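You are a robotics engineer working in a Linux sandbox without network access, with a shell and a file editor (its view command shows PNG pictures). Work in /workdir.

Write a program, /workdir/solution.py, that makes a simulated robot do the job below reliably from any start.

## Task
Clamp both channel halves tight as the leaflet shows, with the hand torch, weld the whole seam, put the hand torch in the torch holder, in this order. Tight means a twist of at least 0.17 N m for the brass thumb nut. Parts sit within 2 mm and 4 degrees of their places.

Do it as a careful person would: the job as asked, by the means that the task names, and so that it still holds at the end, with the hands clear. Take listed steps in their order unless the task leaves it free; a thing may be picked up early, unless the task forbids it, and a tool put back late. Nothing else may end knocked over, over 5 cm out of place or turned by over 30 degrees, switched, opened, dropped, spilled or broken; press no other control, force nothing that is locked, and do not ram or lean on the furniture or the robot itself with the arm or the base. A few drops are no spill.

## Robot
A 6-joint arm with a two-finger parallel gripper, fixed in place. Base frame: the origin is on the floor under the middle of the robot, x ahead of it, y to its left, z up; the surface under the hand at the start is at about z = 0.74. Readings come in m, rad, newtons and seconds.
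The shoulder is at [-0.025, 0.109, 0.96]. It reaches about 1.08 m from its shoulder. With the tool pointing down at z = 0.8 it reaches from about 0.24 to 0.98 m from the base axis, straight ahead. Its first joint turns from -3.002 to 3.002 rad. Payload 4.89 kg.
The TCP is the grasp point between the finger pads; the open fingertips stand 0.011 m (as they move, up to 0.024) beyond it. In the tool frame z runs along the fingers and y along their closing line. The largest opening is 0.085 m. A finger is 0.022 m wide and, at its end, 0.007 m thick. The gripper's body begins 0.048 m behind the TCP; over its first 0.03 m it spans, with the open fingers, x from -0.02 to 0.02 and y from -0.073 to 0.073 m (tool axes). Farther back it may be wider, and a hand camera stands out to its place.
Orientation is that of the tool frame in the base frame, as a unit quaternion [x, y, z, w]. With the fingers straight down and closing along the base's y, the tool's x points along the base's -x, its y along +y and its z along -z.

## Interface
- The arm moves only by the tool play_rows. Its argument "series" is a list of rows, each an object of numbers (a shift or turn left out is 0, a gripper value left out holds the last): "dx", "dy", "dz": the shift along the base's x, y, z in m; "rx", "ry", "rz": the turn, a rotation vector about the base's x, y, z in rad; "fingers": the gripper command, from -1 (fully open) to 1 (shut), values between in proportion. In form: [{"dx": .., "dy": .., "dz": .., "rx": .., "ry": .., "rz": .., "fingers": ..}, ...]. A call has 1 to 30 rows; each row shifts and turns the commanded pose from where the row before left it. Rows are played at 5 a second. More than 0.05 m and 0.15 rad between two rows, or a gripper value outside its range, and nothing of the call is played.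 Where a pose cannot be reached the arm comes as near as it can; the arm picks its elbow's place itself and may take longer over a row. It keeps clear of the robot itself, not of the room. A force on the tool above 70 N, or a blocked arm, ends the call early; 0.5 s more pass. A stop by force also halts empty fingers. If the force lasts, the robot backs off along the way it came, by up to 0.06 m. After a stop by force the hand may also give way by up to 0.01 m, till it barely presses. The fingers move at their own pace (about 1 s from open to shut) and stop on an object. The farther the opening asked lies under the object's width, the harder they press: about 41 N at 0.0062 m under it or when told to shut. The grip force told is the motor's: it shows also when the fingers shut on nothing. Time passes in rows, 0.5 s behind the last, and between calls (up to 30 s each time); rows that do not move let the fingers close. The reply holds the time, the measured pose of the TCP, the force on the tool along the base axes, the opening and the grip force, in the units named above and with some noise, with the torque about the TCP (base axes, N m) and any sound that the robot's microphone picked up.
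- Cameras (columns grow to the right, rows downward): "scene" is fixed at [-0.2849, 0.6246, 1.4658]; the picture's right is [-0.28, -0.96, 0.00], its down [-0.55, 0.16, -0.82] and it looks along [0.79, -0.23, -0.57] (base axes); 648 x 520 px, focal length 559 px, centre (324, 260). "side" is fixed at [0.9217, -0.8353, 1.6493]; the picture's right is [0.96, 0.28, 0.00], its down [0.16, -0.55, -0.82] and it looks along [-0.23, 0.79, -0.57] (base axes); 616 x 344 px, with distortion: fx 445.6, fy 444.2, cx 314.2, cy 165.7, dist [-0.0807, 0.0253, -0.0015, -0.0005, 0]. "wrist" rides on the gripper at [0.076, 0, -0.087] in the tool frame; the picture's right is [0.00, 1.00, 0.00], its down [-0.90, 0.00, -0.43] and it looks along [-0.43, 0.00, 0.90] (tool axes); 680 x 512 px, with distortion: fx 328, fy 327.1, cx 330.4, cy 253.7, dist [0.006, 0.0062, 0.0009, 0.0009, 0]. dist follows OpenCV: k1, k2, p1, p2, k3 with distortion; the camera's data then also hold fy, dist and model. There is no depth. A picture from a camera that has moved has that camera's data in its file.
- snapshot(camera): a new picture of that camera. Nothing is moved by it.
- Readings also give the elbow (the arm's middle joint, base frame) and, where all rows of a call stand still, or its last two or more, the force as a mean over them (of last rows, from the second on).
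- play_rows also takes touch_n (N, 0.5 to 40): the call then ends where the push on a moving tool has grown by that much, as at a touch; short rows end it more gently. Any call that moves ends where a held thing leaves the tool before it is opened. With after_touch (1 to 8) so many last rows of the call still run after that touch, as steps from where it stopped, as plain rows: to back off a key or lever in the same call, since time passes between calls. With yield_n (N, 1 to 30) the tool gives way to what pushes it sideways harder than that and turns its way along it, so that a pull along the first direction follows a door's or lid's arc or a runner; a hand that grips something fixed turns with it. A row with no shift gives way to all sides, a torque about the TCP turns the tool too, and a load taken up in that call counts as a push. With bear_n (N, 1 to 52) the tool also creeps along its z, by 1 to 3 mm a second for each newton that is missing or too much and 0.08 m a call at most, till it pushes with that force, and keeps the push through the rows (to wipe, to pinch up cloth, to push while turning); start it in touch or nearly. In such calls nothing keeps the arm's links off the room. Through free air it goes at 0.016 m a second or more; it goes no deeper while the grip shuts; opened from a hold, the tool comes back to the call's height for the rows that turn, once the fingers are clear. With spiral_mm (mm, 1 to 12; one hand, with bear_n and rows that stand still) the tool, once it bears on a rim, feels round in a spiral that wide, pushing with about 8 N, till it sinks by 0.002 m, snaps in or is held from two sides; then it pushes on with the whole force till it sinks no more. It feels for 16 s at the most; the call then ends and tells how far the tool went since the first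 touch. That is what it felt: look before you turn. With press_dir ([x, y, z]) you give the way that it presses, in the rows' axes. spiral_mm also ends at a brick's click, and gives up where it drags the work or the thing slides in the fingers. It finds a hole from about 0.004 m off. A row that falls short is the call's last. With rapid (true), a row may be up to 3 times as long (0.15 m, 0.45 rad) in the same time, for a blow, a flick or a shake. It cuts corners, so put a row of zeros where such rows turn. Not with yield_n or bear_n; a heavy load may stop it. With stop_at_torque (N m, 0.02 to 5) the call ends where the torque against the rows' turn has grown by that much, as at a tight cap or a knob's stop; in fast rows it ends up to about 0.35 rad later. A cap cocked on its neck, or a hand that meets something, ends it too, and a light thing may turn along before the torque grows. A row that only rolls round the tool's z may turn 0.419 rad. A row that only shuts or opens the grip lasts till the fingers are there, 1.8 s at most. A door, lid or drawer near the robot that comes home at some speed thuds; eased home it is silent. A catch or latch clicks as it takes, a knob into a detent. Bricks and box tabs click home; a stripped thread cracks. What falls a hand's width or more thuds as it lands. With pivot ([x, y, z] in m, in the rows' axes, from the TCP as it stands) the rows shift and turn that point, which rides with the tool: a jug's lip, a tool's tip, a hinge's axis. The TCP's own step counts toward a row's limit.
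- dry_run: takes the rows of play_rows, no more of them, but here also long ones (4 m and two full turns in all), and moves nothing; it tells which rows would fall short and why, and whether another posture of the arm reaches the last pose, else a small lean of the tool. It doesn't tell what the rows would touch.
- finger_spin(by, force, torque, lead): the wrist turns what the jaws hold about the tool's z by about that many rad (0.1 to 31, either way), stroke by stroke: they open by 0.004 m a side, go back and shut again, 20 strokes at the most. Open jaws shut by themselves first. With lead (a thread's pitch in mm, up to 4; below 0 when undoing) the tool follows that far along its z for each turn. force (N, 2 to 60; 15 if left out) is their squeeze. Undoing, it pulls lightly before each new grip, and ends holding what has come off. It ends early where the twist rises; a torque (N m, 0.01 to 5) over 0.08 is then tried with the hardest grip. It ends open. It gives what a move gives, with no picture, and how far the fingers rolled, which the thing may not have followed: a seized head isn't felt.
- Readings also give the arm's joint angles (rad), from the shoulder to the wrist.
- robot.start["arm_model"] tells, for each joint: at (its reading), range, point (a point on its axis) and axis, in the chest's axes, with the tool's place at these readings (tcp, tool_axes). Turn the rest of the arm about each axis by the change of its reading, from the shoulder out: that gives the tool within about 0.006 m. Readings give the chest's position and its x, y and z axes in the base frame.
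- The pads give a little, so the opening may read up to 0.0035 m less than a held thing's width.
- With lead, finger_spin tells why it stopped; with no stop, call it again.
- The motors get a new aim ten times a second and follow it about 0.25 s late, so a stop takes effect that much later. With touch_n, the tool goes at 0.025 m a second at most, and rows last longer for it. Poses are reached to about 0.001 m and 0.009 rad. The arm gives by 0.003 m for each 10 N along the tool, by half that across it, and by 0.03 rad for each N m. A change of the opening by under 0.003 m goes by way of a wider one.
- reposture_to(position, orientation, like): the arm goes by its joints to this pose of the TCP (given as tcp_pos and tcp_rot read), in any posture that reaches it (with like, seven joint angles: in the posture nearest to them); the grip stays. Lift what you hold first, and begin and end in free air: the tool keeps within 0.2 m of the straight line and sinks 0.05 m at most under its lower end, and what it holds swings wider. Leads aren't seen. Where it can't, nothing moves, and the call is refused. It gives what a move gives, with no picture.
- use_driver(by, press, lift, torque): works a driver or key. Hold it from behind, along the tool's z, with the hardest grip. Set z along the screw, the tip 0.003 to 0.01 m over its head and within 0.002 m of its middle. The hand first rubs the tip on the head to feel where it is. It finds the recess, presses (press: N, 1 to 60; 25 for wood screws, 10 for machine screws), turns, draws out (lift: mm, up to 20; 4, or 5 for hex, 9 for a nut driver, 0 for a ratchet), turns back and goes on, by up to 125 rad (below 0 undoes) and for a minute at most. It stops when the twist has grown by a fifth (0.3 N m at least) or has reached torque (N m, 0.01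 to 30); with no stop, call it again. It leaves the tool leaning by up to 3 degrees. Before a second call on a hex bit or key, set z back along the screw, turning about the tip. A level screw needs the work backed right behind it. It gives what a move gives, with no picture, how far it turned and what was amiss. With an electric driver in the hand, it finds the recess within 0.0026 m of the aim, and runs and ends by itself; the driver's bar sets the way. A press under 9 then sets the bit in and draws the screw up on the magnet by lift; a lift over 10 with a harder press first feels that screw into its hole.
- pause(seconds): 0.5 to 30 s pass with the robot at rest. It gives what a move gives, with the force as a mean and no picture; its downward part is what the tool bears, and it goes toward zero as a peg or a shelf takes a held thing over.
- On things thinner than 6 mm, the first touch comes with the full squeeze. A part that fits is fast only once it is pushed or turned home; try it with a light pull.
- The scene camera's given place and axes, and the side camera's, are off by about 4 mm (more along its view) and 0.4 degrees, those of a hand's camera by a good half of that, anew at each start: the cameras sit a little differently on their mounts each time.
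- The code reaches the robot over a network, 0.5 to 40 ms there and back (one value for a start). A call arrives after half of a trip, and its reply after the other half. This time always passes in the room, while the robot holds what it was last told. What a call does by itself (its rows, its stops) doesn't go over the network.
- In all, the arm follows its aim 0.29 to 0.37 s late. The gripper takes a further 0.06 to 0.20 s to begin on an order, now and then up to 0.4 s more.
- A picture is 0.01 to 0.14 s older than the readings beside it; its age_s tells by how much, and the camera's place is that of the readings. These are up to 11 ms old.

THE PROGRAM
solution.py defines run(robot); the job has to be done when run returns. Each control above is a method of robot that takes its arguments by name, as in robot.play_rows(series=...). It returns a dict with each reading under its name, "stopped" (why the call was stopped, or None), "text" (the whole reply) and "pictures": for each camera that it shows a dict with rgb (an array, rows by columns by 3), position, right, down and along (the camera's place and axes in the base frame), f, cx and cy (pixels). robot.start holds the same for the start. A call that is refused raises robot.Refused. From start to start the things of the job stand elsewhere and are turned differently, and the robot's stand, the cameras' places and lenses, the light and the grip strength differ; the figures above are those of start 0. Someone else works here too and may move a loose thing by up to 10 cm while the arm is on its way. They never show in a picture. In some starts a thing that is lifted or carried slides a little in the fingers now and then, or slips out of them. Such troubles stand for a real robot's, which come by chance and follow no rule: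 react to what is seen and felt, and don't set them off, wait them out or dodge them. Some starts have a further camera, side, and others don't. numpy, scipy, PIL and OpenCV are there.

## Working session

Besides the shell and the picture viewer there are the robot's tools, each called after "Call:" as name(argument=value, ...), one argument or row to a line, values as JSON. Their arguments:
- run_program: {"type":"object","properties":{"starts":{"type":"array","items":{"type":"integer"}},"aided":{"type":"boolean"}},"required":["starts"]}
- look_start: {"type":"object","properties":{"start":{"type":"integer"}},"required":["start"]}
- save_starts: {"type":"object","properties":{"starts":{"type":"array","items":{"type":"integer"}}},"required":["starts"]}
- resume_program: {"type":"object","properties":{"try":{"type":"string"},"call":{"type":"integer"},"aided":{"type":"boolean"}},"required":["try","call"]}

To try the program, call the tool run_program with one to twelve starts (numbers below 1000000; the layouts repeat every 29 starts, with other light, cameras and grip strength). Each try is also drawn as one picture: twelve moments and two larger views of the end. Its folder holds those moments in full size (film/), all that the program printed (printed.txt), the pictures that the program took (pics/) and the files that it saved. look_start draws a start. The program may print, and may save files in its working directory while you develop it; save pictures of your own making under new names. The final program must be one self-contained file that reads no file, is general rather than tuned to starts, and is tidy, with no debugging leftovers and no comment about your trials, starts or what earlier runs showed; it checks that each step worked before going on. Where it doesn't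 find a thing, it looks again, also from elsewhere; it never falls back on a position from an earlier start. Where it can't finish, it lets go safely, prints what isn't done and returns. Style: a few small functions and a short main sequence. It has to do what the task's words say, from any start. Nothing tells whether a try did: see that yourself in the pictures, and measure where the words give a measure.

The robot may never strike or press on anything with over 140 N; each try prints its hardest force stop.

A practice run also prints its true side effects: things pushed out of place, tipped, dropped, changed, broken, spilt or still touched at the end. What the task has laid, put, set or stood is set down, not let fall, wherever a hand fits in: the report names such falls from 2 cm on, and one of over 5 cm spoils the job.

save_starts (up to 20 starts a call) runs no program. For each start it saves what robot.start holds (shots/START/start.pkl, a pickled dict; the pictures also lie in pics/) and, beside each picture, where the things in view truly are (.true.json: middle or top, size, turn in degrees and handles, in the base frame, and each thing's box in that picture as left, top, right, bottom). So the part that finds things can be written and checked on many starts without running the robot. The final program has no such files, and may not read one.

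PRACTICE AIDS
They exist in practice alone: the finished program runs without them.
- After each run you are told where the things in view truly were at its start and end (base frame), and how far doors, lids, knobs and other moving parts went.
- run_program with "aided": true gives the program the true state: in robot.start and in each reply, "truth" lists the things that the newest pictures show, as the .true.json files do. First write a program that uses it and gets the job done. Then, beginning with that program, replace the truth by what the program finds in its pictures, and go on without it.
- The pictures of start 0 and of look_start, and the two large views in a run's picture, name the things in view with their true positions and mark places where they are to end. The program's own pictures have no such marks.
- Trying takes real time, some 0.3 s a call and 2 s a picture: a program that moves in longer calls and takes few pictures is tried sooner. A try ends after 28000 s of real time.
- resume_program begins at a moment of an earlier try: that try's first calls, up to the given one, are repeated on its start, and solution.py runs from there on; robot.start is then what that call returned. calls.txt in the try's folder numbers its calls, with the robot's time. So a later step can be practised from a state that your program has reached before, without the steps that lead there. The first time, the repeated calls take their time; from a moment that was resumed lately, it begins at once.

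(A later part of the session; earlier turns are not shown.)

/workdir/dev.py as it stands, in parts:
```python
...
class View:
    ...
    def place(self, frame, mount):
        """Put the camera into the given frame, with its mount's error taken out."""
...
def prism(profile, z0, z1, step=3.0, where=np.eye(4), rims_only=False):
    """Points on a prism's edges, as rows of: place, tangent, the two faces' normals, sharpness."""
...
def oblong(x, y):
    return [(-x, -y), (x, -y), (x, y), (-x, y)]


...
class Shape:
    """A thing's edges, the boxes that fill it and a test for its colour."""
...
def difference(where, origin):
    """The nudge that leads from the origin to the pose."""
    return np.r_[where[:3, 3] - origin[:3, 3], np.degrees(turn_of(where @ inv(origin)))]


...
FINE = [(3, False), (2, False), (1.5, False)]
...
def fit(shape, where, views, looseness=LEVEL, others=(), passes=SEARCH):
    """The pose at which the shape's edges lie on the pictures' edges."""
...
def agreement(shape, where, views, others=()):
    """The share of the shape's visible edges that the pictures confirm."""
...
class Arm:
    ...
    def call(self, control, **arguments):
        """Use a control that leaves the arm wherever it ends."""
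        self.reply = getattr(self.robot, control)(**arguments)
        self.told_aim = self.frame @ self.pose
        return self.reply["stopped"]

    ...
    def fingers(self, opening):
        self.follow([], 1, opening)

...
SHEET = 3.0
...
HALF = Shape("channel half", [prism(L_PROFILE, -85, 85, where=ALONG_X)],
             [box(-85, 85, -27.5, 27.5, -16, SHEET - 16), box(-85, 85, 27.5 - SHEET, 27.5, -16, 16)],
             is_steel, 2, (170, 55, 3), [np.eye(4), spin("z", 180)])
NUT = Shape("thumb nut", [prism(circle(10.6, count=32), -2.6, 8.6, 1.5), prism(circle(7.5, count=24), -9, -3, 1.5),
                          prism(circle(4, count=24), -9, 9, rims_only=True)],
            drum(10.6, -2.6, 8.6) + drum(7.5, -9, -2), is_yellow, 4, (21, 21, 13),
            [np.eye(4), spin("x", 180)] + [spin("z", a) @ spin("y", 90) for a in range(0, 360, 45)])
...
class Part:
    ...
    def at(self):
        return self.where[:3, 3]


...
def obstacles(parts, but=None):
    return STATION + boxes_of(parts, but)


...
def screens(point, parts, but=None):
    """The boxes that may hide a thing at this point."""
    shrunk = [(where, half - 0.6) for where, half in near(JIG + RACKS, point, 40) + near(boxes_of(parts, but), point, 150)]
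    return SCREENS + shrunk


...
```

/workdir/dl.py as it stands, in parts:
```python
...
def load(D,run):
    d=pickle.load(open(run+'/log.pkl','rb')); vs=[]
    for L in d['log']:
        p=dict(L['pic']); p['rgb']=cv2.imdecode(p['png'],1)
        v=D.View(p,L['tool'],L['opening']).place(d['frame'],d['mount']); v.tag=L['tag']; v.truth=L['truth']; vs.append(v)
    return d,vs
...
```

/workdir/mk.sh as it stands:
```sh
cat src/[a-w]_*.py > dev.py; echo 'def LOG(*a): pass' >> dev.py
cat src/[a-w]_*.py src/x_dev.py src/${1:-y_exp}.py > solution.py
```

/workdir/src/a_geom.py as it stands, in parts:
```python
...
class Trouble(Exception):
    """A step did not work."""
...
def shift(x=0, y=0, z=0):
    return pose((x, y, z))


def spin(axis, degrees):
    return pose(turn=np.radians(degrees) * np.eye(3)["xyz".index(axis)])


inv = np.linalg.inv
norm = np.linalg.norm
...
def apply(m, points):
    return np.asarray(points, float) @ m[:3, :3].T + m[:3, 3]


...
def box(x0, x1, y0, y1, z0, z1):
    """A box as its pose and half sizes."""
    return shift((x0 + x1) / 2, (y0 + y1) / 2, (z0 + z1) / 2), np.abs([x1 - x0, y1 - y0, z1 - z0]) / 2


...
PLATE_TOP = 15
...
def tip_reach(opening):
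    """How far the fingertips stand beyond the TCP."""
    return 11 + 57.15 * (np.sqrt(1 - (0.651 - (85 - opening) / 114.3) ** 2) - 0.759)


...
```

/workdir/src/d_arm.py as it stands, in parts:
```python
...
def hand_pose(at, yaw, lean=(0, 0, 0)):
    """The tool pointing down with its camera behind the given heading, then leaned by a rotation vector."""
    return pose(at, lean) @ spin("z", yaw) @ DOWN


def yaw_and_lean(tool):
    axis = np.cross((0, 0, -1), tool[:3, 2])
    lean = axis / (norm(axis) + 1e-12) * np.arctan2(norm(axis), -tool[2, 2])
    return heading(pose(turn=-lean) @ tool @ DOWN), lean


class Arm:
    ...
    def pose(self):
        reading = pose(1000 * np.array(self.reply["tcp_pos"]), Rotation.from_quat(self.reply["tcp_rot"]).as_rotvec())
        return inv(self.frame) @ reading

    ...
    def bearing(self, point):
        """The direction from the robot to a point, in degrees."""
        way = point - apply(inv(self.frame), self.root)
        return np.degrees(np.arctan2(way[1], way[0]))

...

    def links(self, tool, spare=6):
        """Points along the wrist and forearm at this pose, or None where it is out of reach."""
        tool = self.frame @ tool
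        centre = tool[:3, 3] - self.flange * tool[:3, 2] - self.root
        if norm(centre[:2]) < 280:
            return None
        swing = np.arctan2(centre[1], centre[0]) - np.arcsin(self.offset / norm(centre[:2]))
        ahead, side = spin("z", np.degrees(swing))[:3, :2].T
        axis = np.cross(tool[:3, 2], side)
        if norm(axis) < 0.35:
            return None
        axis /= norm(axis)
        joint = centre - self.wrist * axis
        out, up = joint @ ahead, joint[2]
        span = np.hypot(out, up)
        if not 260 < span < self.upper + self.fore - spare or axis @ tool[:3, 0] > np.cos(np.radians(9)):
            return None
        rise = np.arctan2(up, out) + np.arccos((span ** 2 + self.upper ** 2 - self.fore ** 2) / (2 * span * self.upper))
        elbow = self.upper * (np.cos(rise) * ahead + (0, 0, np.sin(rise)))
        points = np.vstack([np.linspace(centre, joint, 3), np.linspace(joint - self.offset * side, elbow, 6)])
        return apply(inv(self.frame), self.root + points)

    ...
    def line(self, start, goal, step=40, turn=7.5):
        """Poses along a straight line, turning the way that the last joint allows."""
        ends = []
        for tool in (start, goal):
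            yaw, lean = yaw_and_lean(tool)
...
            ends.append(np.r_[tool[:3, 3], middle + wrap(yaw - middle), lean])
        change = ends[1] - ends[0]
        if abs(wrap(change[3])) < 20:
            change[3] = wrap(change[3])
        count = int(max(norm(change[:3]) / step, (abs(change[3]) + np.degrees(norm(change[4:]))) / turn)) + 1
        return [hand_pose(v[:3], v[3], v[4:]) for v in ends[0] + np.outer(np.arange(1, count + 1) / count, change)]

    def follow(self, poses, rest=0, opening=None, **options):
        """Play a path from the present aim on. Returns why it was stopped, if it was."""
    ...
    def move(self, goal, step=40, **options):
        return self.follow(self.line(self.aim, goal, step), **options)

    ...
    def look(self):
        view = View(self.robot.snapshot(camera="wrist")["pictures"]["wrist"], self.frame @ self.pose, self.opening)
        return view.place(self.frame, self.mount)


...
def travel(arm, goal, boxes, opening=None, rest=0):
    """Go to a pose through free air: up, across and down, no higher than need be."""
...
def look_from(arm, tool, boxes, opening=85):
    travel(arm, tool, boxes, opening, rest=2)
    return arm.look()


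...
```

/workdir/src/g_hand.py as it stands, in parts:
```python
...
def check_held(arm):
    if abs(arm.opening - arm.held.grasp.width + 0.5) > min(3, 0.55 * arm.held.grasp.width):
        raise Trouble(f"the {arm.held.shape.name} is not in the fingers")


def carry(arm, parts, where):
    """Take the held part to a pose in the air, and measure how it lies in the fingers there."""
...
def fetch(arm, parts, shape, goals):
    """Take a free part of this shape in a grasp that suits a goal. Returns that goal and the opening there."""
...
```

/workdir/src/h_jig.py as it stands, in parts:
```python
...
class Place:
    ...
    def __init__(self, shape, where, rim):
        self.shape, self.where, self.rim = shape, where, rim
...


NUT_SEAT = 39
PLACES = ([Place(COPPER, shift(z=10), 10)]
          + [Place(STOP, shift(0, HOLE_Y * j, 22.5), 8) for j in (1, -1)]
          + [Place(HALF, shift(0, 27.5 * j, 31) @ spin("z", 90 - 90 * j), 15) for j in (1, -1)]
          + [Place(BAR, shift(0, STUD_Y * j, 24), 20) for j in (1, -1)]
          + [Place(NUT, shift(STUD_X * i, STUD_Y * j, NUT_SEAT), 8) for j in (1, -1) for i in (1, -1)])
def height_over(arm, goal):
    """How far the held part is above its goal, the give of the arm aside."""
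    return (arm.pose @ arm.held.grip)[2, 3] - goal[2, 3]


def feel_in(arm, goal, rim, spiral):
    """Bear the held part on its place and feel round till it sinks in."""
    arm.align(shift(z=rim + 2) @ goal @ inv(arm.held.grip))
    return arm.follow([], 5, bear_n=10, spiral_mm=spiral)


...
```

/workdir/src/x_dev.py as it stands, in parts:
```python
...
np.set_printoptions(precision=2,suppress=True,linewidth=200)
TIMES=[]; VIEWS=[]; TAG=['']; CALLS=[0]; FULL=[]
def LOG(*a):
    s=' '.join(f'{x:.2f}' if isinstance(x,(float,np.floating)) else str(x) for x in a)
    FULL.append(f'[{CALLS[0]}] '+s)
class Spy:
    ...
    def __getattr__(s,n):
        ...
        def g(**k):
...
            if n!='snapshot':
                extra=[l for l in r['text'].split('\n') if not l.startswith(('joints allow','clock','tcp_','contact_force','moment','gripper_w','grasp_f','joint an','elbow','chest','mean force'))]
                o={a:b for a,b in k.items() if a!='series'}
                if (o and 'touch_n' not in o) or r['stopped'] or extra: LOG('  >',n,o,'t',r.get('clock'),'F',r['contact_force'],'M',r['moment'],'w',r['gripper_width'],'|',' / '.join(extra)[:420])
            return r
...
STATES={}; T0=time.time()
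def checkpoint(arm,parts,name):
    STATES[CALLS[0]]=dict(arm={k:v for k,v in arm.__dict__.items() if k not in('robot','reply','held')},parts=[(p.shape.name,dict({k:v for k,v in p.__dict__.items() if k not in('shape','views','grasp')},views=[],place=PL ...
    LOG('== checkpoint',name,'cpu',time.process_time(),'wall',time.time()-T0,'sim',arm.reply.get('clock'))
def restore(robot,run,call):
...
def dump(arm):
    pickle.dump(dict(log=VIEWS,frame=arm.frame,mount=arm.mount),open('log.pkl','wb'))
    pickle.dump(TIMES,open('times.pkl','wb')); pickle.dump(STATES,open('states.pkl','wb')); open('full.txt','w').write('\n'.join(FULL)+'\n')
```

```bash
cd /workdir; cat runs/010*/full.txt | cut -c1-330 | grep -v "align"
```

```text
[148] still there hold-down bar [-0.49 -0.86  0.   -0.   -0.   -0.07] 0.78
[150] at grasp [ 0.84  1.24 -0.14  0.02  0.1  -0.06] [-0.71  0.    0.1 ]
[152] lifted 22.00 [ 0.63  1.06 -1.7 ]
[155] in hand [-0.07  0.94  0.   -0.    0.    0.1 ] 0.84 0.84
[157]   > play_rows {'bear_n': 10, 'spiral_mm': 3} t 274.80 F [1.0, 1.5, -3.1] M [0.06, 0.02, 0.05] w 0.02 | the tool went since the first touch: [-0.0009, -0.0015, -0.0002] / stopped in row 5: it sank and bears again, or is held from two sides; the commanded pose is now the measured one
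[157] guided [ 0.68 -1.19 -0.33  0.81  0.13 -0.26] [-0.34 -0.67  4.42]
[160] seated [ 1.05 -0.83  0.   -0.    0.    0.04] 0.88 [ 1.38 -0.83  0.89 -0.02  0.63 -0.01]
[160] == checkpoint bars cpu 1.90 wall 43.31 sim 277.90
[162] inspect [-105.25 -137.82    9.  ] 0.00 0.80
[164] inspect [-105.49 -137.9     9.  ] 0.00 0.73
[166] still there thumb nut [-0.42  0.33 -0.    0.    0.    0.  ] 0.81
[168] at grasp [-0.12  0.41 -0.91  0.02  0.01 -0.08] [ 0.64 -0.64 -0.2 ]
[170] lifted 21.60 [-0.71  1.13 -1.  ]
[172] in hand [-0.2   0.16  0.    0.    0.   -0.  ] 0.55 0.55
[177]   > play_rows {'bear_n': 10, 'spiral_mm': 3} t 312.60 F [-1.2, 0.1, -2.7] M [-0.02, 0.03, 0.04] w 0.02 | the tool went since the first touch: [-0.001, -0.0006, -0.0012] / stopped in row 5: it sank and bears again, or is held from two sides; the commanded pose is now the measured one
[177] guided [-0.12 -0.35  5.97  0.87  0.14  0.95] [-0.26 -0.58  6.74]
[178]   > finger_spin {'by': 13, 'force': 15, 'torque': 0.26, 'lead': 1.25} t 363.30 F [-0.7, 0.5, -0.3] M [0.03, -0.01, -0.02] w 0.03 | fingers rolled: 13.003 / strokes: 6
[179] nut gap [105.06  24.    44.07] 0.63 [104.82  22.74  63.86]
[181]   > finger_spin {'by': np.float64(21.438243016327274), 'force': 15, 'torque': 0.26, 'lead': 1.25} t 428.70 F [0.3, 0.0, 0.6] M [0.04, -0.03, 0.01] w 0.03 | fingers rolled: 18.151 / strokes: 7
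[182] nut gap [104.93  24.08  40.75] 0.59 [104.53  22.6   63.06]
[183]   > finger_spin {'by': np.float64(4.757767779086252), 'force': 15, 'torque': 0.26, 'lead': 1.25} t 456.70 F [-0.5, 0.4, -0.5] M [-0.01, 0.0, 0.01] w 0.03 | fingers rolled: 4.765 / strokes: 3
[184] nut gap [105.    24.01  39.47] 0.63 [104.32  22.67  62.26]
[187] inspect [  91.56 -155.63    9.  ] 0.00 0.81
[189] inspect [  91.11 -155.79    9.  ] 0.00 0.75
[191] still there thumb nut [ 0.08  0.18 -0.    0.   -0.    0.  ] 0.79
[194] at grasp [ 0.42  0.04 -0.06  0.3  -0.2   0.  ] [ 1.34 -0.49 -0.1 ]
[196] lifted 21.80 [-0.07  0.64 -0.2 ]
[198] in hand [-0.16 -0.29  0.   -0.    0.   -0.  ] 0.53 0.53
[201]   > play_rows {'bear_n': 10, 'spiral_mm': 3} t 494.60 F [1.0, -0.9, 0.5] M [-0.07, -0.04, -0.04] w 0.02 | the tool went since the first touch: [0.0002, 0.0003, -0.0016] / stopped in row 5: it sank and bears again, or is held from two sides; the commanded pose is now the measured one
[201] guided [ 0.25  0.66  5.71  0.02 -0.55 -3.66] [0.31 0.3  6.96]
[202]   > finger_spin {'by': 13, 'force': 15, 'torque': 0.26, 'lead': 1.25} t 545.00 F [0.7, 0.4, -0.2] M [0.0, -0.02, -0.01] w 0.03 | fingers rolled: 13.003 / strokes: 6
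[203] nut gap [-104.95   23.92   44.21] 0.61 [-105.47   23.27   65.04]
[204]   > finger_spin {'by': 31, 'force': 15, 'torque': 0.26, 'lead': 1.25} t 608.10 F [-0.6, 0.2, -0.1] M [-0.01, 0.03, 0.01] w 0.03 | fingers rolled: 17.977 / strokes: 7
[205] nut gap [-104.98   24.09   40.81] 0.60 [-105.12   22.63   61.94]
[206]   > finger_spin {'by': 31, 'force': 15, 'torque': 0.26, 'lead': 1.25} t 665.90 F [-0.3, -0.6, 0.0] M [-0.07, 0.02, -0.04] w 0.03 | fingers rolled: 10.105 / strokes: 6 / stopped: the twist at the wrist rose to the torque asked for
[207] nut gap [-104.99   23.95   39.32] 0.63 [-105.12   23.62   61.64]
[215]   > finger_spin {'by': 31, 'force': 15, 'torque': 0.26, 'lead': 1.25} t 700.80 F [-0.3, 0.1, 0.5] M [0.03, 0.0, -0.05] w 0.03 | fingers rolled: 3.264 / strokes: 4 / stopped: the twist at the wrist rose to the torque asked for
[216] nut gap [105.03  24.01  38.92] 0.60 [104.82  23.31  61.96]
[221]   > finger_spin {'by': 31, 'force': 15, 'torque': 0.26, 'lead': 1.25} t 762.60 F [0.3, -0.6, 0.9] M [-0.03, 0.02, 0.01] w 0.03 | fingers rolled: 6.667 / strokes: 8 / stopped: the twist at the wrist rose to the torque asked for
[222] nut gap [-104.91   24.01   38.79] 0.67 [-105.12   23.05   62.34]
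[223] == checkpoint clamped cpu 16.97 wall 693.35 sim 764.20
[225] inspect [ 198.3  -179.07    9.  ] 0.00 0.75
[227] inspect [ 198.1  -179.18    9.  ] 0.00 0.66
[229] still there thumb nut [ 0.05  0.35 -0.    0.   -0.   -0.  ] 0.81
[234] at grasp [-0.47 -0.76 -0.42  0.22 -0.31  0.24] [-0.21  0.07  0.7 ]
[236] lifted 21.50 [-0.71 -0.14  0.1 ]
[238] in hand [ 0.16 -0.21  0.    0.    0.   -0.  ] 0.56 0.56
[241]   > play_rows {'bear_n': 10, 'spiral_mm': 3} t 806.90 F [-1.0, 0.9, 0.1] M [0.0, -0.01, -0.05] w 0.02 | the tool went since the first touch: [-0.0007, -0.0006, -0.0019] / stopped in row 5: it sank and bears again, or is held from two sides; the commanded pose is now the measured one
[241] guided [ 0.18 -0.55  5.67  0.67  0.51 -0.68] [ 1.47 -1.44  7.35]
[242]   > finger_spin {'by': 13, 'force': 15, 'torque': 0.26, 'lead': 1.25} t 857.40 F [0.5, 0.5, 0.0] M [0.02, 0.02, -0.02] w 0.03 | fingers rolled: 13.003 / strokes: 6
[243] nut gap [105.03 -24.06  44.21] 0.63 [105.11 -25.05  65.23]
[244]   > finger_spin {'by': np.float64(22.148497495656553), 'force': 15, 'torque': 0.26, 'lead': 1.25} t 921.20 F [-0.4, 0.4, -0.2] M [0.01, 0.03, 0.01] w 0.03 | fingers rolled: 18.151 / strokes: 7
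[245] nut gap [104.95 -23.95  40.45] 0.55 [104.54 -25.76  62.63]
[246]   > finger_spin {'by': np.float64(3.2899053983066593), 'force': 15, 'torque': 0.26, 'lead': 1.25} t 948.70 F [-0.1, 0.0, 0.1] M [-0.03, 0.0, 0.0] w 0.03 | fingers rolled: 3.281 / strokes: 3
[247] nut gap [105.09 -24.05  39.81] 0.59 [104.47 -25.55  62.33]
[250] inspect [433.39  20.59   9.  ] 0.00 0.78
[252] inspect [433.23  20.92   9.  ] 0.00 0.80
[254] still there thumb nut [-0.35  0.39 -0.    0.   -0.    0.  ] 0.77
[258] at grasp [-0.28  0.47  0.38 -0.24  0.01 -0.1 ] [0.35 0.21 0.2 ]
[260] lifted 21.50 [ 0.49  0.07 -0.  ]
[262] in hand [-0.53 -0.36  0.    0.    0.   -0.  ] 0.61 0.61
[264]   > play_rows {'bear_n': 10, 'spiral_mm': 3} t 989.00 F [1.1, 0.4, 0.8] M [0.0, 0.0, -0.06] w 0.02 | the tool went since the first touch: [-0.0002, -0.0001, -0.0008] / stopped in row 5: it sank and bears again, or is held from two sides; the commanded pose is now the measured one
[264] guided [ 0.43 -0.04  7.34  1.16 -0.44 -1.56] [-0.98 -0.8   7.03]
[265]   > finger_spin {'by': 13, 'force': 15, 'torque': 0.26, 'lead': 1.25} t 1039.50 F [0.1, 0.2, -0.2] M [-0.02, 0.0, -0.02] w 0.03 | fingers rolled: 13.003 / strokes: 6
[266] nut gap [-105.04  -24.     44.29] 0.62 [-105.11  -24.88   67.62]
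[267]   > finger_spin {'by': 31, 'force': 15, 'torque': 0.26, 'lead': 1.25} t 1103.40 F [0.0, 0.3, -0.2] M [0.0, -0.01, 0.0] w 0.03 | fingers rolled: 17.977 / strokes: 7
[268] nut gap [-104.99  -23.94   40.68] 0.60 [-105.11  -25.73   64.72]
[269]   > finger_spin {'by': 31, 'force': 15, 'torque': 0.26, 'lead': 1.25} t 1174.60 F [0.9, -0.6, -1.2] M [0.0, 0.01, 0.0] w 0.03 | fingers rolled: 11.292 / strokes: 7
[270] nut gap [-105.    -24.     39.12] 0.61 [-105.33  -25.67   62.72]
[271]   > finger_spin {'by': 31, 'force': 15, 'torque': 0.26, 'lead': 1.25} t 1203.20 F [0.7, 0.1, 0.1] M [-0.01, 0.04, -0.01] w 0.03 | fingers rolled: 3.194 / strokes: 4 / stopped: the twist at the wrist rose to the torque asked for
[272] nut gap [-104.95  -24.04   39.31] 0.63 [-105.32  -25.24   63.02]
[277]   > finger_spin {'by': 31, 'force': 15, 'torque': 0.26, 'lead': 1.25} t 1248.60 F [0.0, 0.4, 0.1] M [0.02, -0.01, 0.0] w 0.03 | fingers rolled: 6.615 / strokes: 5 / stopped: the twist at the wrist rose to the torque asked for
[278] nut gap [104.99 -24.01  39.2 ] 0.59 [104.76 -24.85  61.53]
[284]   > finger_spin {'by': 31, 'force': 15, 'torque': 0.26, 'lead': 1.25} t 1303.30 F [-1.0, 0.8, -0.6] M [0.03, 0.0, 0.0] w 0.03 | fingers rolled: 5.341 / strokes: 7 / stopped: the twist at the wrist rose to the torque asked for
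[285] nut gap [-104.99  -23.94   39.37] 0.63 [-105.04  -25.11   59.92]
[286] == checkpoint clamped cpu 32.60 wall 1468.65 sim 1305.00
```

```bash
cd /workdir && python3 - <<'E'
p='src/h_jig.py'; s=open(p).read()
s=s[:s.index("TIGHT = 0.26")]
s=s.replace('''        self.goals = [where @ spin("z", a) for a in range(0, 360, {HALF: 360, NUT: 45}.get(shape, 180))]''','''        self.goals = [where] if shape is HALF else [where, where @ spin("z", 180)]''')
open(p,'w').write(s)
p='src/d_arm.py'; s=open(p).read()
s=s.replace('''    def links(self''','''    def easy_yaw(self, point):
        """The hand's yaw over a point that leaves the last joint in the middle of its range."""
        return self.bearing(point) - 10

    def links(self''')
s=s.replace("middle = self.bearing(tool[:3, 3]) - 10","middle = self.easy_yaw(tool[:3, 3])")
open(p,'w').write(s)
p='src/x_dev.py'; s=open(p).read()
s=s.replace("r=f(**k); CALLS[0]+=1","t0=time.time(); r=f(**k); CALLS[0]+=1; TIMES.append((CALLS[0],n,round(time.time()-t0,2),r.get('clock')))")
s=s.replace("VIEWS=[];","TIMES=[]; VIEWS=[];").replace("pickle.dump(STATES,","pickle.dump(TIMES,open('times.pkl','wb')); pickle.dump(STATES,")
open(p,'w').write(s)
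E
cat > src/i_nuts.py <<'E'


# ---------------------------------------------------------------- the nuts

TIGHT = 0.27
PITCH = 1.25
STROKE = 280


def over_nut(arm, nut):
    """The hand's pose round a nut on its stud, wound back for a stroke."""
    return hand_pose(nut.at + (0, 0, tip_reach(22) - 2.5), arm.easy_yaw(nut.at) + STROKE / 2)


def roll(arm, degrees, pace, opening, **options):
    """Set the fingers, then roll the hand about its own axis; clockwise from above is positive."""
    count = int(abs(degrees) / pace) + 1
    return arm.follow([arm.aim @ spin("z", degrees * i / count) for i in range(count + 1)], 0, opening, **options)


def stroke(arm, nut, degrees, pace, opening, torque):
    """Turn a nut clockwise by one stroke, open and wind back. Returns the twist, if that ended the stroke."""
    before = yaw_and_lean(arm.pose)[0]
    stopped = roll(arm, degrees, pace, opening, stop_at_torque=torque)
    turned, twist = (before - yaw_and_lean(arm.pose)[0] + 20) % 360 - 20, arm.reply["moment"][2]
    LOG("stroke", turned, twist, arm.opening, arm.force, arm.pose[:3, 3], stopped)
    if abs(arm.opening - 21.5) > 3:
        raise Trouble("the nut is not between the fingers")
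    arm.held, nut.where = None, shift(z=-PITCH * turned / 360) @ nut.where
    nut.where[2, 3] = max(nut.at[2], NUT_SEAT)
    roll(arm, -turned, 23.5, 31)
    arm.move(over_nut(arm, nut))
    return twist if stopped else None


def nut_gap(arm, parts, nut):
    """See how far a nut on its stud is above its seat."""
    views, others = [arm.look()], screens(nut.at, parts, nut)
    upright = np.array([0.1, 0.1, 10, 0.001, 0.001, 0.001])
    tried = [fit(NUT, shift(*nut.at[:2], NUT_SEAT + z), views, upright, others, FINE) for z in range(0, 11, 2)]
    score, where = max(((agreement(NUT, w, views, others), w) for w in tried), key=lambda t: t[0])
    LOG("nut gap", where[:3, 3], score, nut.at, arm.pose[:3, 3])
    if score < 0.4:
        raise Trouble("the nut is not on its stud")
    nut.where = shift(*nut.at[:2], where[2, 3])
    return where[2, 3] - NUT_SEAT


def start_nut(arm, parts, place):
    """Fetch a nut, feel it on to its stud and give it the first turns."""
    fetch(arm, parts, NUT, None)
    nut = arm.held
    wound = arm.easy_yaw(place.where[:3, 3]) + STROKE / 2
    goal = place.where @ spin("z", wound - yaw_and_lean(nut.grasp.hold)[0])
    for spiral in (3, 5):
        carry(arm, parts, shift(z=place.rim + 7) @ goal)
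        caught = feel_in(arm, goal, place.rim, spiral)
        LOG("guided", difference(arm.pose @ nut.grip, goal), arm.force)
        check_held(arm)
        if caught and abs(height_over(arm, goal) - place.rim + 1) < 3:
            break
        arm.move(shift(z=8) @ arm.aim, 5)
    else:
        raise Trouble("the nut does not find its stud")
    nut.where = shift(z=place.rim - 0.5) @ place.where
    arm.move(hand_pose(arm.pose[:3, 3] - (0, 0, 1), wound))
    for _ in range(3):
        stroke(arm, nut, STROKE, 23.5, 19, 0.15)
    if not 1.5 < nut_gap(arm, parts, nut) < place.rim - 1.3:
        raise Trouble("the nut has not caught its thread")
    nut.place = place
    return nut


def reach_for_nut(arm, parts, nut):
    """Bring the open fingers round a nut on its stud."""
    tool = over_nut(arm, nut)
    if norm(arm.pose[:2, 3] - tool[:2, 3]) > 3 or arm.pose[2, 3] > tool[2, 3] + 3:
        travel(arm, tool @ shift(z=-20), obstacles(parts), 31, rest=1)
        if arm.move(tool, 5, touch_n=10):
            raise Trouble("the fingers met something by the nut")


def run_down(arm, parts, nut):
    """Turn a nut down till it nearly touches the bar; any farther and it would lever the bar's other end up."""
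    reach_for_nut(arm, parts, nut)
    for _ in range(3):
        degrees = 360 * (nut.at[2] - NUT_SEAT - 0.6) / PITCH
        count = int(degrees / STROKE) + 1
        for _ in range(count):
            stroke(arm, nut, degrees / count, 23.5, 19, 0.15)
        if nut_gap(arm, parts, nut) < 1.2:
            return
    raise Trouble("the nut does not run down")


def tighten(arm, parts, nut):
    """Turn a nut, slowly and with the hardest grip, till its twist is well over what the task asks."""
    reach_for_nut(arm, parts, nut)
    for _ in range(8):
        twist = stroke(arm, nut, 165, 6, 0, TIGHT)
        if twist is not None:
            if nut_gap(arm, parts, nut) > 1.5:
                raise Trouble("the nut binds above its seat")
            return
    raise Trouble("the nut does not come tight")
E
cat > src/j_weld.py <<'E'


# ---------------------------------------------------------------- welding

TORCH_HOME = shift(345, -70.5, 15)
LABEL = Shape("torch", [prism(oblong(14, 18.2), 147.9, 148, 1.5, shift(y=6.3))], [box(-18, 18, -19.5, 30.5, 88, 148)],
              is_yellow, steepest=0.7)
TORCH_HOLD = hand_pose((0, 10, 117 + tip_reach(36)), 90)
SEAM_END, SEAM_TOP = 85, PLATE_TOP + SHEET
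E
python3 - <<'E'
p='/workdir/src/g_hand.py'; s=open(p).read()
s=s.replace('''            return None
        for goal in sorted''','''            return None
        if goals is None:
            return grasp, opening, None, None
        for goal in sorted''')
open(p,'w').write(s)
E
cat > src/y_tmp.py <<'E'
def run(robot):
    robot=Spy(robot); arm,parts=restore(robot,'010_start14',160)
    try:
        for a,b in (PLACES[7:9],PLACES[9:11]):
            first=start_nut(arm,parts,a); run_down(arm,parts,first); arm.move(shift(z=30)@arm.aim,15)
            second=start_nut(arm,parts,b); run_down(arm,parts,second)
            for n in (second,first,second):
                tighten(arm,parts,n); arm.move(shift(z=30)@arm.aim,15)
            checkpoint(arm,parts,'clamped')
        view=look_from(arm,TORCH_HOME@TORCH_HOLD@shift(z=-60),obstacles(parts),60)
        w=fit(LABEL,TORCH_HOME,[view]); LOG('torch',difference(w,TORCH_HOME),agreement(LABEL,w,[view]))
        checkpoint(arm,parts,'over torch')
    except Trouble as e: print('TROUBLE',e)
    finally: dump(arm)
E
sh mk.sh y_tmp; python3 -c "import solution"; head -3 runs/010_start14/calls.txt
```

```text
1 0.0 s snapshot
2 5.8 s play_rows
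3 5.8 s snapshot
```

Call:
resume_program(
  try="010_start14",
  call=160,
  aided=true,
)

```text
start 14: the program ran to its end; ended at 590 s after 114 calls; force stops 0; side effects: none; picture: runs/011_start14/film.png
truly, at the start (base frame, m): copper backing bar middle [0.637, 0.495, 0.757], turned -45.0 degrees; side stop middle [0.482, 0.291, 0.751], turned 132.0 degrees; steel channel half middle [0.269, 0.457, 0.756], turned 69.0 degrees; blue hold-down bar middle [0.388, 0.643, 0.758], turned -45.0 degrees; side stop middle [0.682, 0.007, 0.751], turned -112.0 degrees; steel channel half middle [0.345, 0.575, 0.756], turned -45.0 degrees; blue hold-down bar middle [0.425, 0.679, 0.758], turned -45.0 degrees; brass thumb nut middle [0.495, 0.225, 0.749], turned -32.0 degrees; brass thumb nut middle [0.554, 0.133, 0.749], turned 62.0 degrees; brass thumb nut middle [0.368, 0.377, 0.749], turned 158.0 degrees; brass thumb nut middle [0.862, 0.108, 0.749], turned -57.0 degrees; hand torch middle [0.786, 0.156, 0.829], turned -45.0 degrees; seam jig middle [0.541, 0.399, 0.759], turned -45.0 degrees; torch holder top [0.771, 0.141, 0.747], turned -45.0 degrees
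truly, at the end (base frame, m): copper backing bar middle [0.54, 0.4, 0.75], turned -45.0 degrees; side stop middle [0.497, 0.355, 0.759], turned 135.0 degrees; steel channel half middle [0.561, 0.419, 0.771], turned -45.0 degrees; blue hold-down bar middle [0.558, 0.416, 0.764], turned -45.0 degrees; side stop middle [0.585, 0.444, 0.758], turned -45.0 degrees; steel channel half middle [0.521, 0.38, 0.771], turned 135.0 degrees; blue hold-down bar middle [0.524, 0.381, 0.764], turned 135.0 degrees; brass thumb nut middle [0.484, 0.491, 0.779], turned 47.0 degrees; brass thumb nut middle [0.554, 0.133, 0.749], turned 62.0 degrees; brass thumb nut middle [0.632, 0.342, 0.779], turned 55.0 degrees; brass thumb nut middle [0.862, 0.108, 0.749], turned -57.0 degrees; hand torch middle [0.786, 0.156, 0.829], turned -45.0 degrees; seam jig middle [0.541, 0.399, 0.759], turned -45.0 degrees; torch holder top [0.771, 0.141, 0.747], turned -45.0 degrees; jig leaflet middle [0.465, 0.833, 0.873], turned -44.0 degrees; hand torch cable middle [0.851, 0.403, 0.773]
TROUBLE the nut does not come tight
```

```bash
cd /workdir; cat runs/011*/full.txt | cut -c1-250 | grep -v "align\|> play_rows {'stop_at\|inspect\|still there\|lifted\|at grasp"
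```

```text
[174] in hand [-2.8  -1.03  0.66 -0.    0.45 -0.  ] 0.47 0.23
[178]   > play_rows {'bear_n': 10, 'spiral_mm': 3} t 316.50 F [-0.4, -0.9, 1.6] M [-0.08, -0.03, 0.03] w 0.02 | the tool went since the first touch: [-0.0002, 0.0, -0.0007] / stopped in row 5: it sank and bears again, or is held from two sides; the c
[178] guided [ 0.23  0.25  7.15  0.46 -0.53  0.55] [ 0.18 -1.08  7.34]
[180] stroke 279.85 0.04 21.20 [ 5.02  4.6  -0.31] [104.89  22.82  66.46] None
[183] stroke 279.83 0.02 21.30 [ 2.05 -2.33  0.4 ] [104.89  23.1   66.06] None
[186] stroke 280.10 0.02 21.30 [ 1.27 -1.84 -0.1 ] [104.96  23.17  65.36] None
[189] nut gap [105.05  23.98  43.79] 0.67 [105.    24.    43.58] [105.03  23.81  65.55]
[190] stroke 241.21 0.01 21.40 [ 0.5  -0.92  0.4 ] [105.38  22.75  65.06] None
[193] stroke 241.34 0.02 21.20 [ 0.42 -1.98 -0.6 ] [104.96  23.03  64.56] None
[196] stroke 241.59 0.01 21.10 [ 0.92 -2.33 -0.7 ] [105.03  23.1   63.66] None
[199] stroke 241.70 0.04 21.20 [-0.14 -2.83 -0.3 ] [104.96  23.45  62.96] None
[202] stroke 241.30 0.00 21.40 [-0.49 -3.46  0.11] [105.17  23.09  61.56] None
[205] nut gap [105.06  24.    39.24] 0.63 [105.   24.   39.6] [105.1   23.45  61.56]
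[221] in hand [-1.92 -0.26 -0.    0.    0.   -0.  ] 0.57 0.57
[223]   > play_rows {'bear_n': 10, 'spiral_mm': 3} t 420.90 F [-0.8, 0.7, 0.0] M [0.0, -0.01, -0.06] w 0.02 | the tool went since the first touch: [-0.0001, -0.0003, -0.0004] / stopped in row 5: it sank and bears again, or is held from two sides; the
[223] guided [ 0.46 -0.02  7.33  0.83  0.18 -0.65] [ 0.2  -0.7   7.05]
[225] stroke 279.84 0.00 21.50 [ 2.12  0.99 -0.1 ] [-104.98   22.64   67.84] None
[228] stroke 280.35 0.02 21.00 [ 1.13 -2.83  0.2 ] [-105.12   22.92   66.74] None
[231] stroke 280.46 0.00 21.20 [-1.84 -2.97 -0.59] [-105.12   23.2    65.84] None
[234] nut gap [-105.04   23.99   44.02] 0.64 [-105.     24.     43.58] [-105.19   24.26   65.84]
[235] stroke 255.02 0.03 21.00 [-3.04 -0.07 -0.2 ] [-105.62   23.13   64.94] None
[238] stroke 255.21 0.00 21.30 [ 0.   -3.96  0.21] [-104.77   22.84   64.54] None
[241] stroke 254.70 0.00 21.40 [-0.28 -5.37  0.31] [-104.34   22.56   63.64] None
[244] stroke 254.70 0.02 21.20 [-1.41 -4.38 -0.09] [-104.91   23.12   62.94] None
[247] stroke 254.86 0.04 21.40 [ 1.2 -2.9  0.1] [-104.77   22.98   62.04] None
[250] nut gap [-105.02   24.06   39.83] 0.62 [-105.    24.    39.6] [-105.41   24.89   61.94]
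[251] stroke 164.95 0.04 21.20 [-1.7   1.41 -0.  ] [-104.77   23.69   61.54] None
[254] stroke 164.72 0.01 21.70 [ 0.07  0.07 -0.5 ] [-104.91   23.4    61.54] None
[257] stroke 164.84 0.06 21.60 [0.92 0.21 0.1 ] [-104.84   23.9    60.94] None
[260] stroke 164.49 0.06 21.40 [ 1.41 -0.71  0.1 ] [-105.27   23.62   61.34] None
[263] stroke 164.84 0.09 22.00 [ 0.85 -0.99  0.4 ] [-105.2    23.54   60.94] None
[266] stroke 164.38 0.08 21.90 [ 0.28 -1.13 -0.1 ] [-104.98   23.62   60.64] None
[269] stroke 164.61 0.11 21.90 [ 0.57  0.28 -0.3 ] [-105.05   23.4    60.84] None
[272] stroke 164.60 0.10 22.20 [ 0.21 -0.21 -0.2 ] [-104.77   23.83   60.74] None
```

```bash
cd /workdir && python3 - <<'E'
import pickle,numpy as np
T=pickle.load(open('runs/011_start14/times.pkl','rb'))
last=277.9
for c,n,w,s in T[:60]:
    print(c,n[:4],w,round(s-last,1) if s else '',end=' | '); last=s or last
E
cat > src/y_tmp.py <<'E'
def run(robot):
    robot=Spy(robot); arm,parts=restore(robot,'010_start14',160); CALLS[0]=250; arm.told_aim=arm.frame@arm.pose
    def tell(s):
        r=arm.reply; arm.look(); o=[]
        for t in VIEWS[-1]['truth']:
            p=apply(inv(arm.frame),1e3*np.array(t.get('centre',t.get('top'))))
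            if 'nut' in t['name'] and norm(p[:2]-(-105,24))<5: o=[p,t['yaw']]
        print(s,'yaw',round(yaw_and_lean(arm.pose)[0],1),r['moment'],r['grasp_force'],r['gripper_width'],r['stopped'],o)
    try:
        tell('start')
        for k in range(2):
            for i in range(3):
                roll(arm,90,6,0,stop_at_torque=0.27); tell('slow')
            roll(arm,-270,23.5,31); tell('back')
        arm.fingers(0); tell('shut')
        roll(arm,90,3,None,stop_at_torque=0.27); tell('slower')
        roll(arm,90,20,None,stop_at_torque=0.27); tell('fast')
        arm.call('finger_spin',by=6,force=60,torque=0.27,lead=1.25); print(arm.reply['text'][-200:]); tell('spin')
    finally: dump(arm)
E
sh mk.sh y_tmp; python3 -c "import solution"
```

```text
161 play 1.81 2.7 | 162 snap 1.78  | 163 play 3.44 5.2 | 164 snap 1.28  | 165 play 4.26 7.2 | 166 snap 1.72  | 167 play 1.45 1.8 | 168 play 0.81 1.0 | 169 play 1.45 1.1 | 170 play 1.28 1.6 | 171 play 1.68 1.5 | 172 play 2.44 1.6 | 173 play 7.42 5.3 | 174 snap 1.41  | 175 play 2.35 1.8 | 176 play 1.79 1.0 | 177 play 1.28 1.1 | 178 play 9.8 5.7 | 179 play 1.93 0.9 | 180 play 5.5 3.2 | 181 play 4.01 4.1 | 182 play 0.88 0.9 | 183 play 5.96 3.6 | 184 play 3.47 3.6 | 185 play 1.16 0.9 | 186 play 5.9 3.5 | 187 play 2.99 3.7 | 188 play 0.67 0.8 | 189 snap 1.31  | 190 play 4.62 3.8 | 191 play 3.1 3.3 | 192 play 0.85 0.8 | 193 play 4.22 3.3 | 194 play 3.37 3.4 | 195 play 0.7 0.9 | 196 play 5.22 3.4 | 197 play 3.5 3.5 | 198 play 0.7 0.8 | 199 play 3.63 3.3 | 200 play 2.29 3.2 | 201 play 0.51 0.9 | 202 play 5.03 3.2 | 203 play 3.91 3.6 | 204 play 0.72 0.8 | 205 snap 1.3  | 206 play 1.09 1.6 | 207 play 1.67 2.9 | 208 snap 1.26  | 209 play 5.26 7.7 | 210 snap 1.72  | 211 play 3.3 5.2 | 212 snap 1.33  | 213 play 1.2 1.8 | 214 play 0.8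 1.0 | 215 play 1.0 1.1 | 216 play 0.77 1.0 | 217 play 1.42 1.7 | 218 play 1.43 1.4 | 219 play 2.23 1.7 | 220 play 6.91 6.6 | 
```

Call:
resume_program(
  try="011_start14",
  call=250,
  aided=true,
)

```text
start 14: the program ran to its end; ended at 566 s after 26 calls; force stops 0; side effects: none; picture: runs/012_start14/film.png
truly, at the start (base frame, m): copper backing bar middle [0.637, 0.495, 0.757], turned -45.0 degrees; side stop middle [0.482, 0.291, 0.751], turned 132.0 degrees; steel channel half middle [0.269, 0.457, 0.756], turned 69.0 degrees; blue hold-down bar middle [0.388, 0.643, 0.758], turned -45.0 degrees; side stop middle [0.682, 0.007, 0.751], turned -112.0 degrees; steel channel half middle [0.345, 0.575, 0.756], turned -45.0 degrees; blue hold-down bar middle [0.425, 0.679, 0.758], turned -45.0 degrees; brass thumb nut middle [0.495, 0.225, 0.749], turned -32.0 degrees; brass thumb nut middle [0.554, 0.133, 0.749], turned 62.0 degrees; brass thumb nut middle [0.368, 0.377, 0.749], turned 158.0 degrees; brass thumb nut middle [0.862, 0.108, 0.749], turned -57.0 degrees; hand torch middle [0.786, 0.156, 0.829], turned -45.0 degrees; seam jig middle [0.541, 0.399, 0.759], turned -45.0 degrees; torch holder top [0.771, 0.141, 0.747], turned -45.0 degrees
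truly, at the end (base frame, m): copper backing bar middle [0.54, 0.4, 0.75], turned -45.0 degrees; side stop middle [0.497, 0.355, 0.759], turned 135.0 degrees; steel channel half middle [0.561, 0.419, 0.771], turned -45.0 degrees; blue hold-down bar middle [0.558, 0.416, 0.764], turned -45.0 degrees; steel channel half middle [0.521, 0.38, 0.771], turned 135.0 degrees; blue hold-down bar middle [0.524, 0.381, 0.764], turned 135.0 degrees; brass thumb nut middle [0.484, 0.491, 0.779], turned 49.0 degrees; brass thumb nut middle [0.554, 0.133, 0.749], turned 62.0 degrees; brass thumb nut middle [0.632, 0.342, 0.779], turned 55.0 degrees; brass thumb nut middle [0.862, 0.108, 0.749], turned -57.0 degrees; hand torch middle [0.786, 0.156, 0.829], turned -45.0 degrees; seam jig middle [0.541, 0.399, 0.759], turned -45.0 degrees; torch holder top [0.771, 0.141, 0.747], turned -45.0 degrees; jig leaflet middle [0.465, 0.833, 0.873], turned -44.0 degrees; hand torch cable middle [0.851, 0.403, 0.773]
start yaw -135.8 [-0.04, -0.02, 0.01] 0.1 0.0307 None [array([-105.29,   23.44,   38.64]), -90.0]
slow yaw 134.2 [-0.15, 0.07, 0.01] 26.2 0.0217 None [array([-105.29,   23.44,   38.64]), -180.0]
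slow yaw 44.4 [-0.06, 0.0, 0.13] 26.8 0.0213 None [array([-105.29,   23.44,   38.64]), 105.0]
slow yaw -45.3 [0.0, -0.01, 0.12] 27.2 0.0222 None [array([-105.29,   23.44,   38.64]), 58.0]
back yaw -135.4 [0.04, -0.03, 0.03] 0.2 0.0307 None [array([-105.29,   23.44,   38.64]), 58.0]
slow yaw -158.4 [0.03, 0.01, -0.01] 26.7 0.0218 stopped in row 6: the torque grew by the amount asked; the commanded pose is now the measured one [array([-105.29,   23.44,   38.64]), 57.0]
slow yaw 112.4 [0.03, 0.08, 0.11] 27.1 0.0212 None [array([-105.29,   23.44,   38.64]), 54.0]
slow yaw 22.3 [0.0, -0.05, 0.15] 26.6 0.0212 None [array([-105.29,   23.44,   38.64]), 53.0]
back yaw -102.2 [0.0, 0.02, 0.0] 0.1 0.0316 None [array([-105.29,   23.44,   38.64]), 53.0]
shut yaw -102.4 [0.0, 0.01, 0.02] 26.8 0.0213 None [array([-105.29,   23.44,   38.64]), 53.0]
slower yaw 168.6 [-0.01, -0.01, 0.21] 27.1 0.0217 None [array([-105.29,   23.44,   38.64]), 52.0]
fast yaw 78.1 [-0.1, -0.04, 0.18] 26.9 0.0217 None [array([-105.29,   23.44,   38.64]), 51.0]
0.0, 1.698, 2.307, 1.569, -0.22]
elbow: [0.2465, 0.1534, 1.3062]
chest position: [-0.0001, 0.0, 0.9598]
chest axes: [[1.0, 0.0, 0.0], [0.0, 1.0, 0.0], [0.0, 0.0, 1.0]]
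fingers rolled: 6.004
strokes: 4
spin yaw 94.8 [0.02, -0.02, 0.0] 0.1 0.0327 None [array([-105.29,   23.44,   38.64]), 49.0]
```

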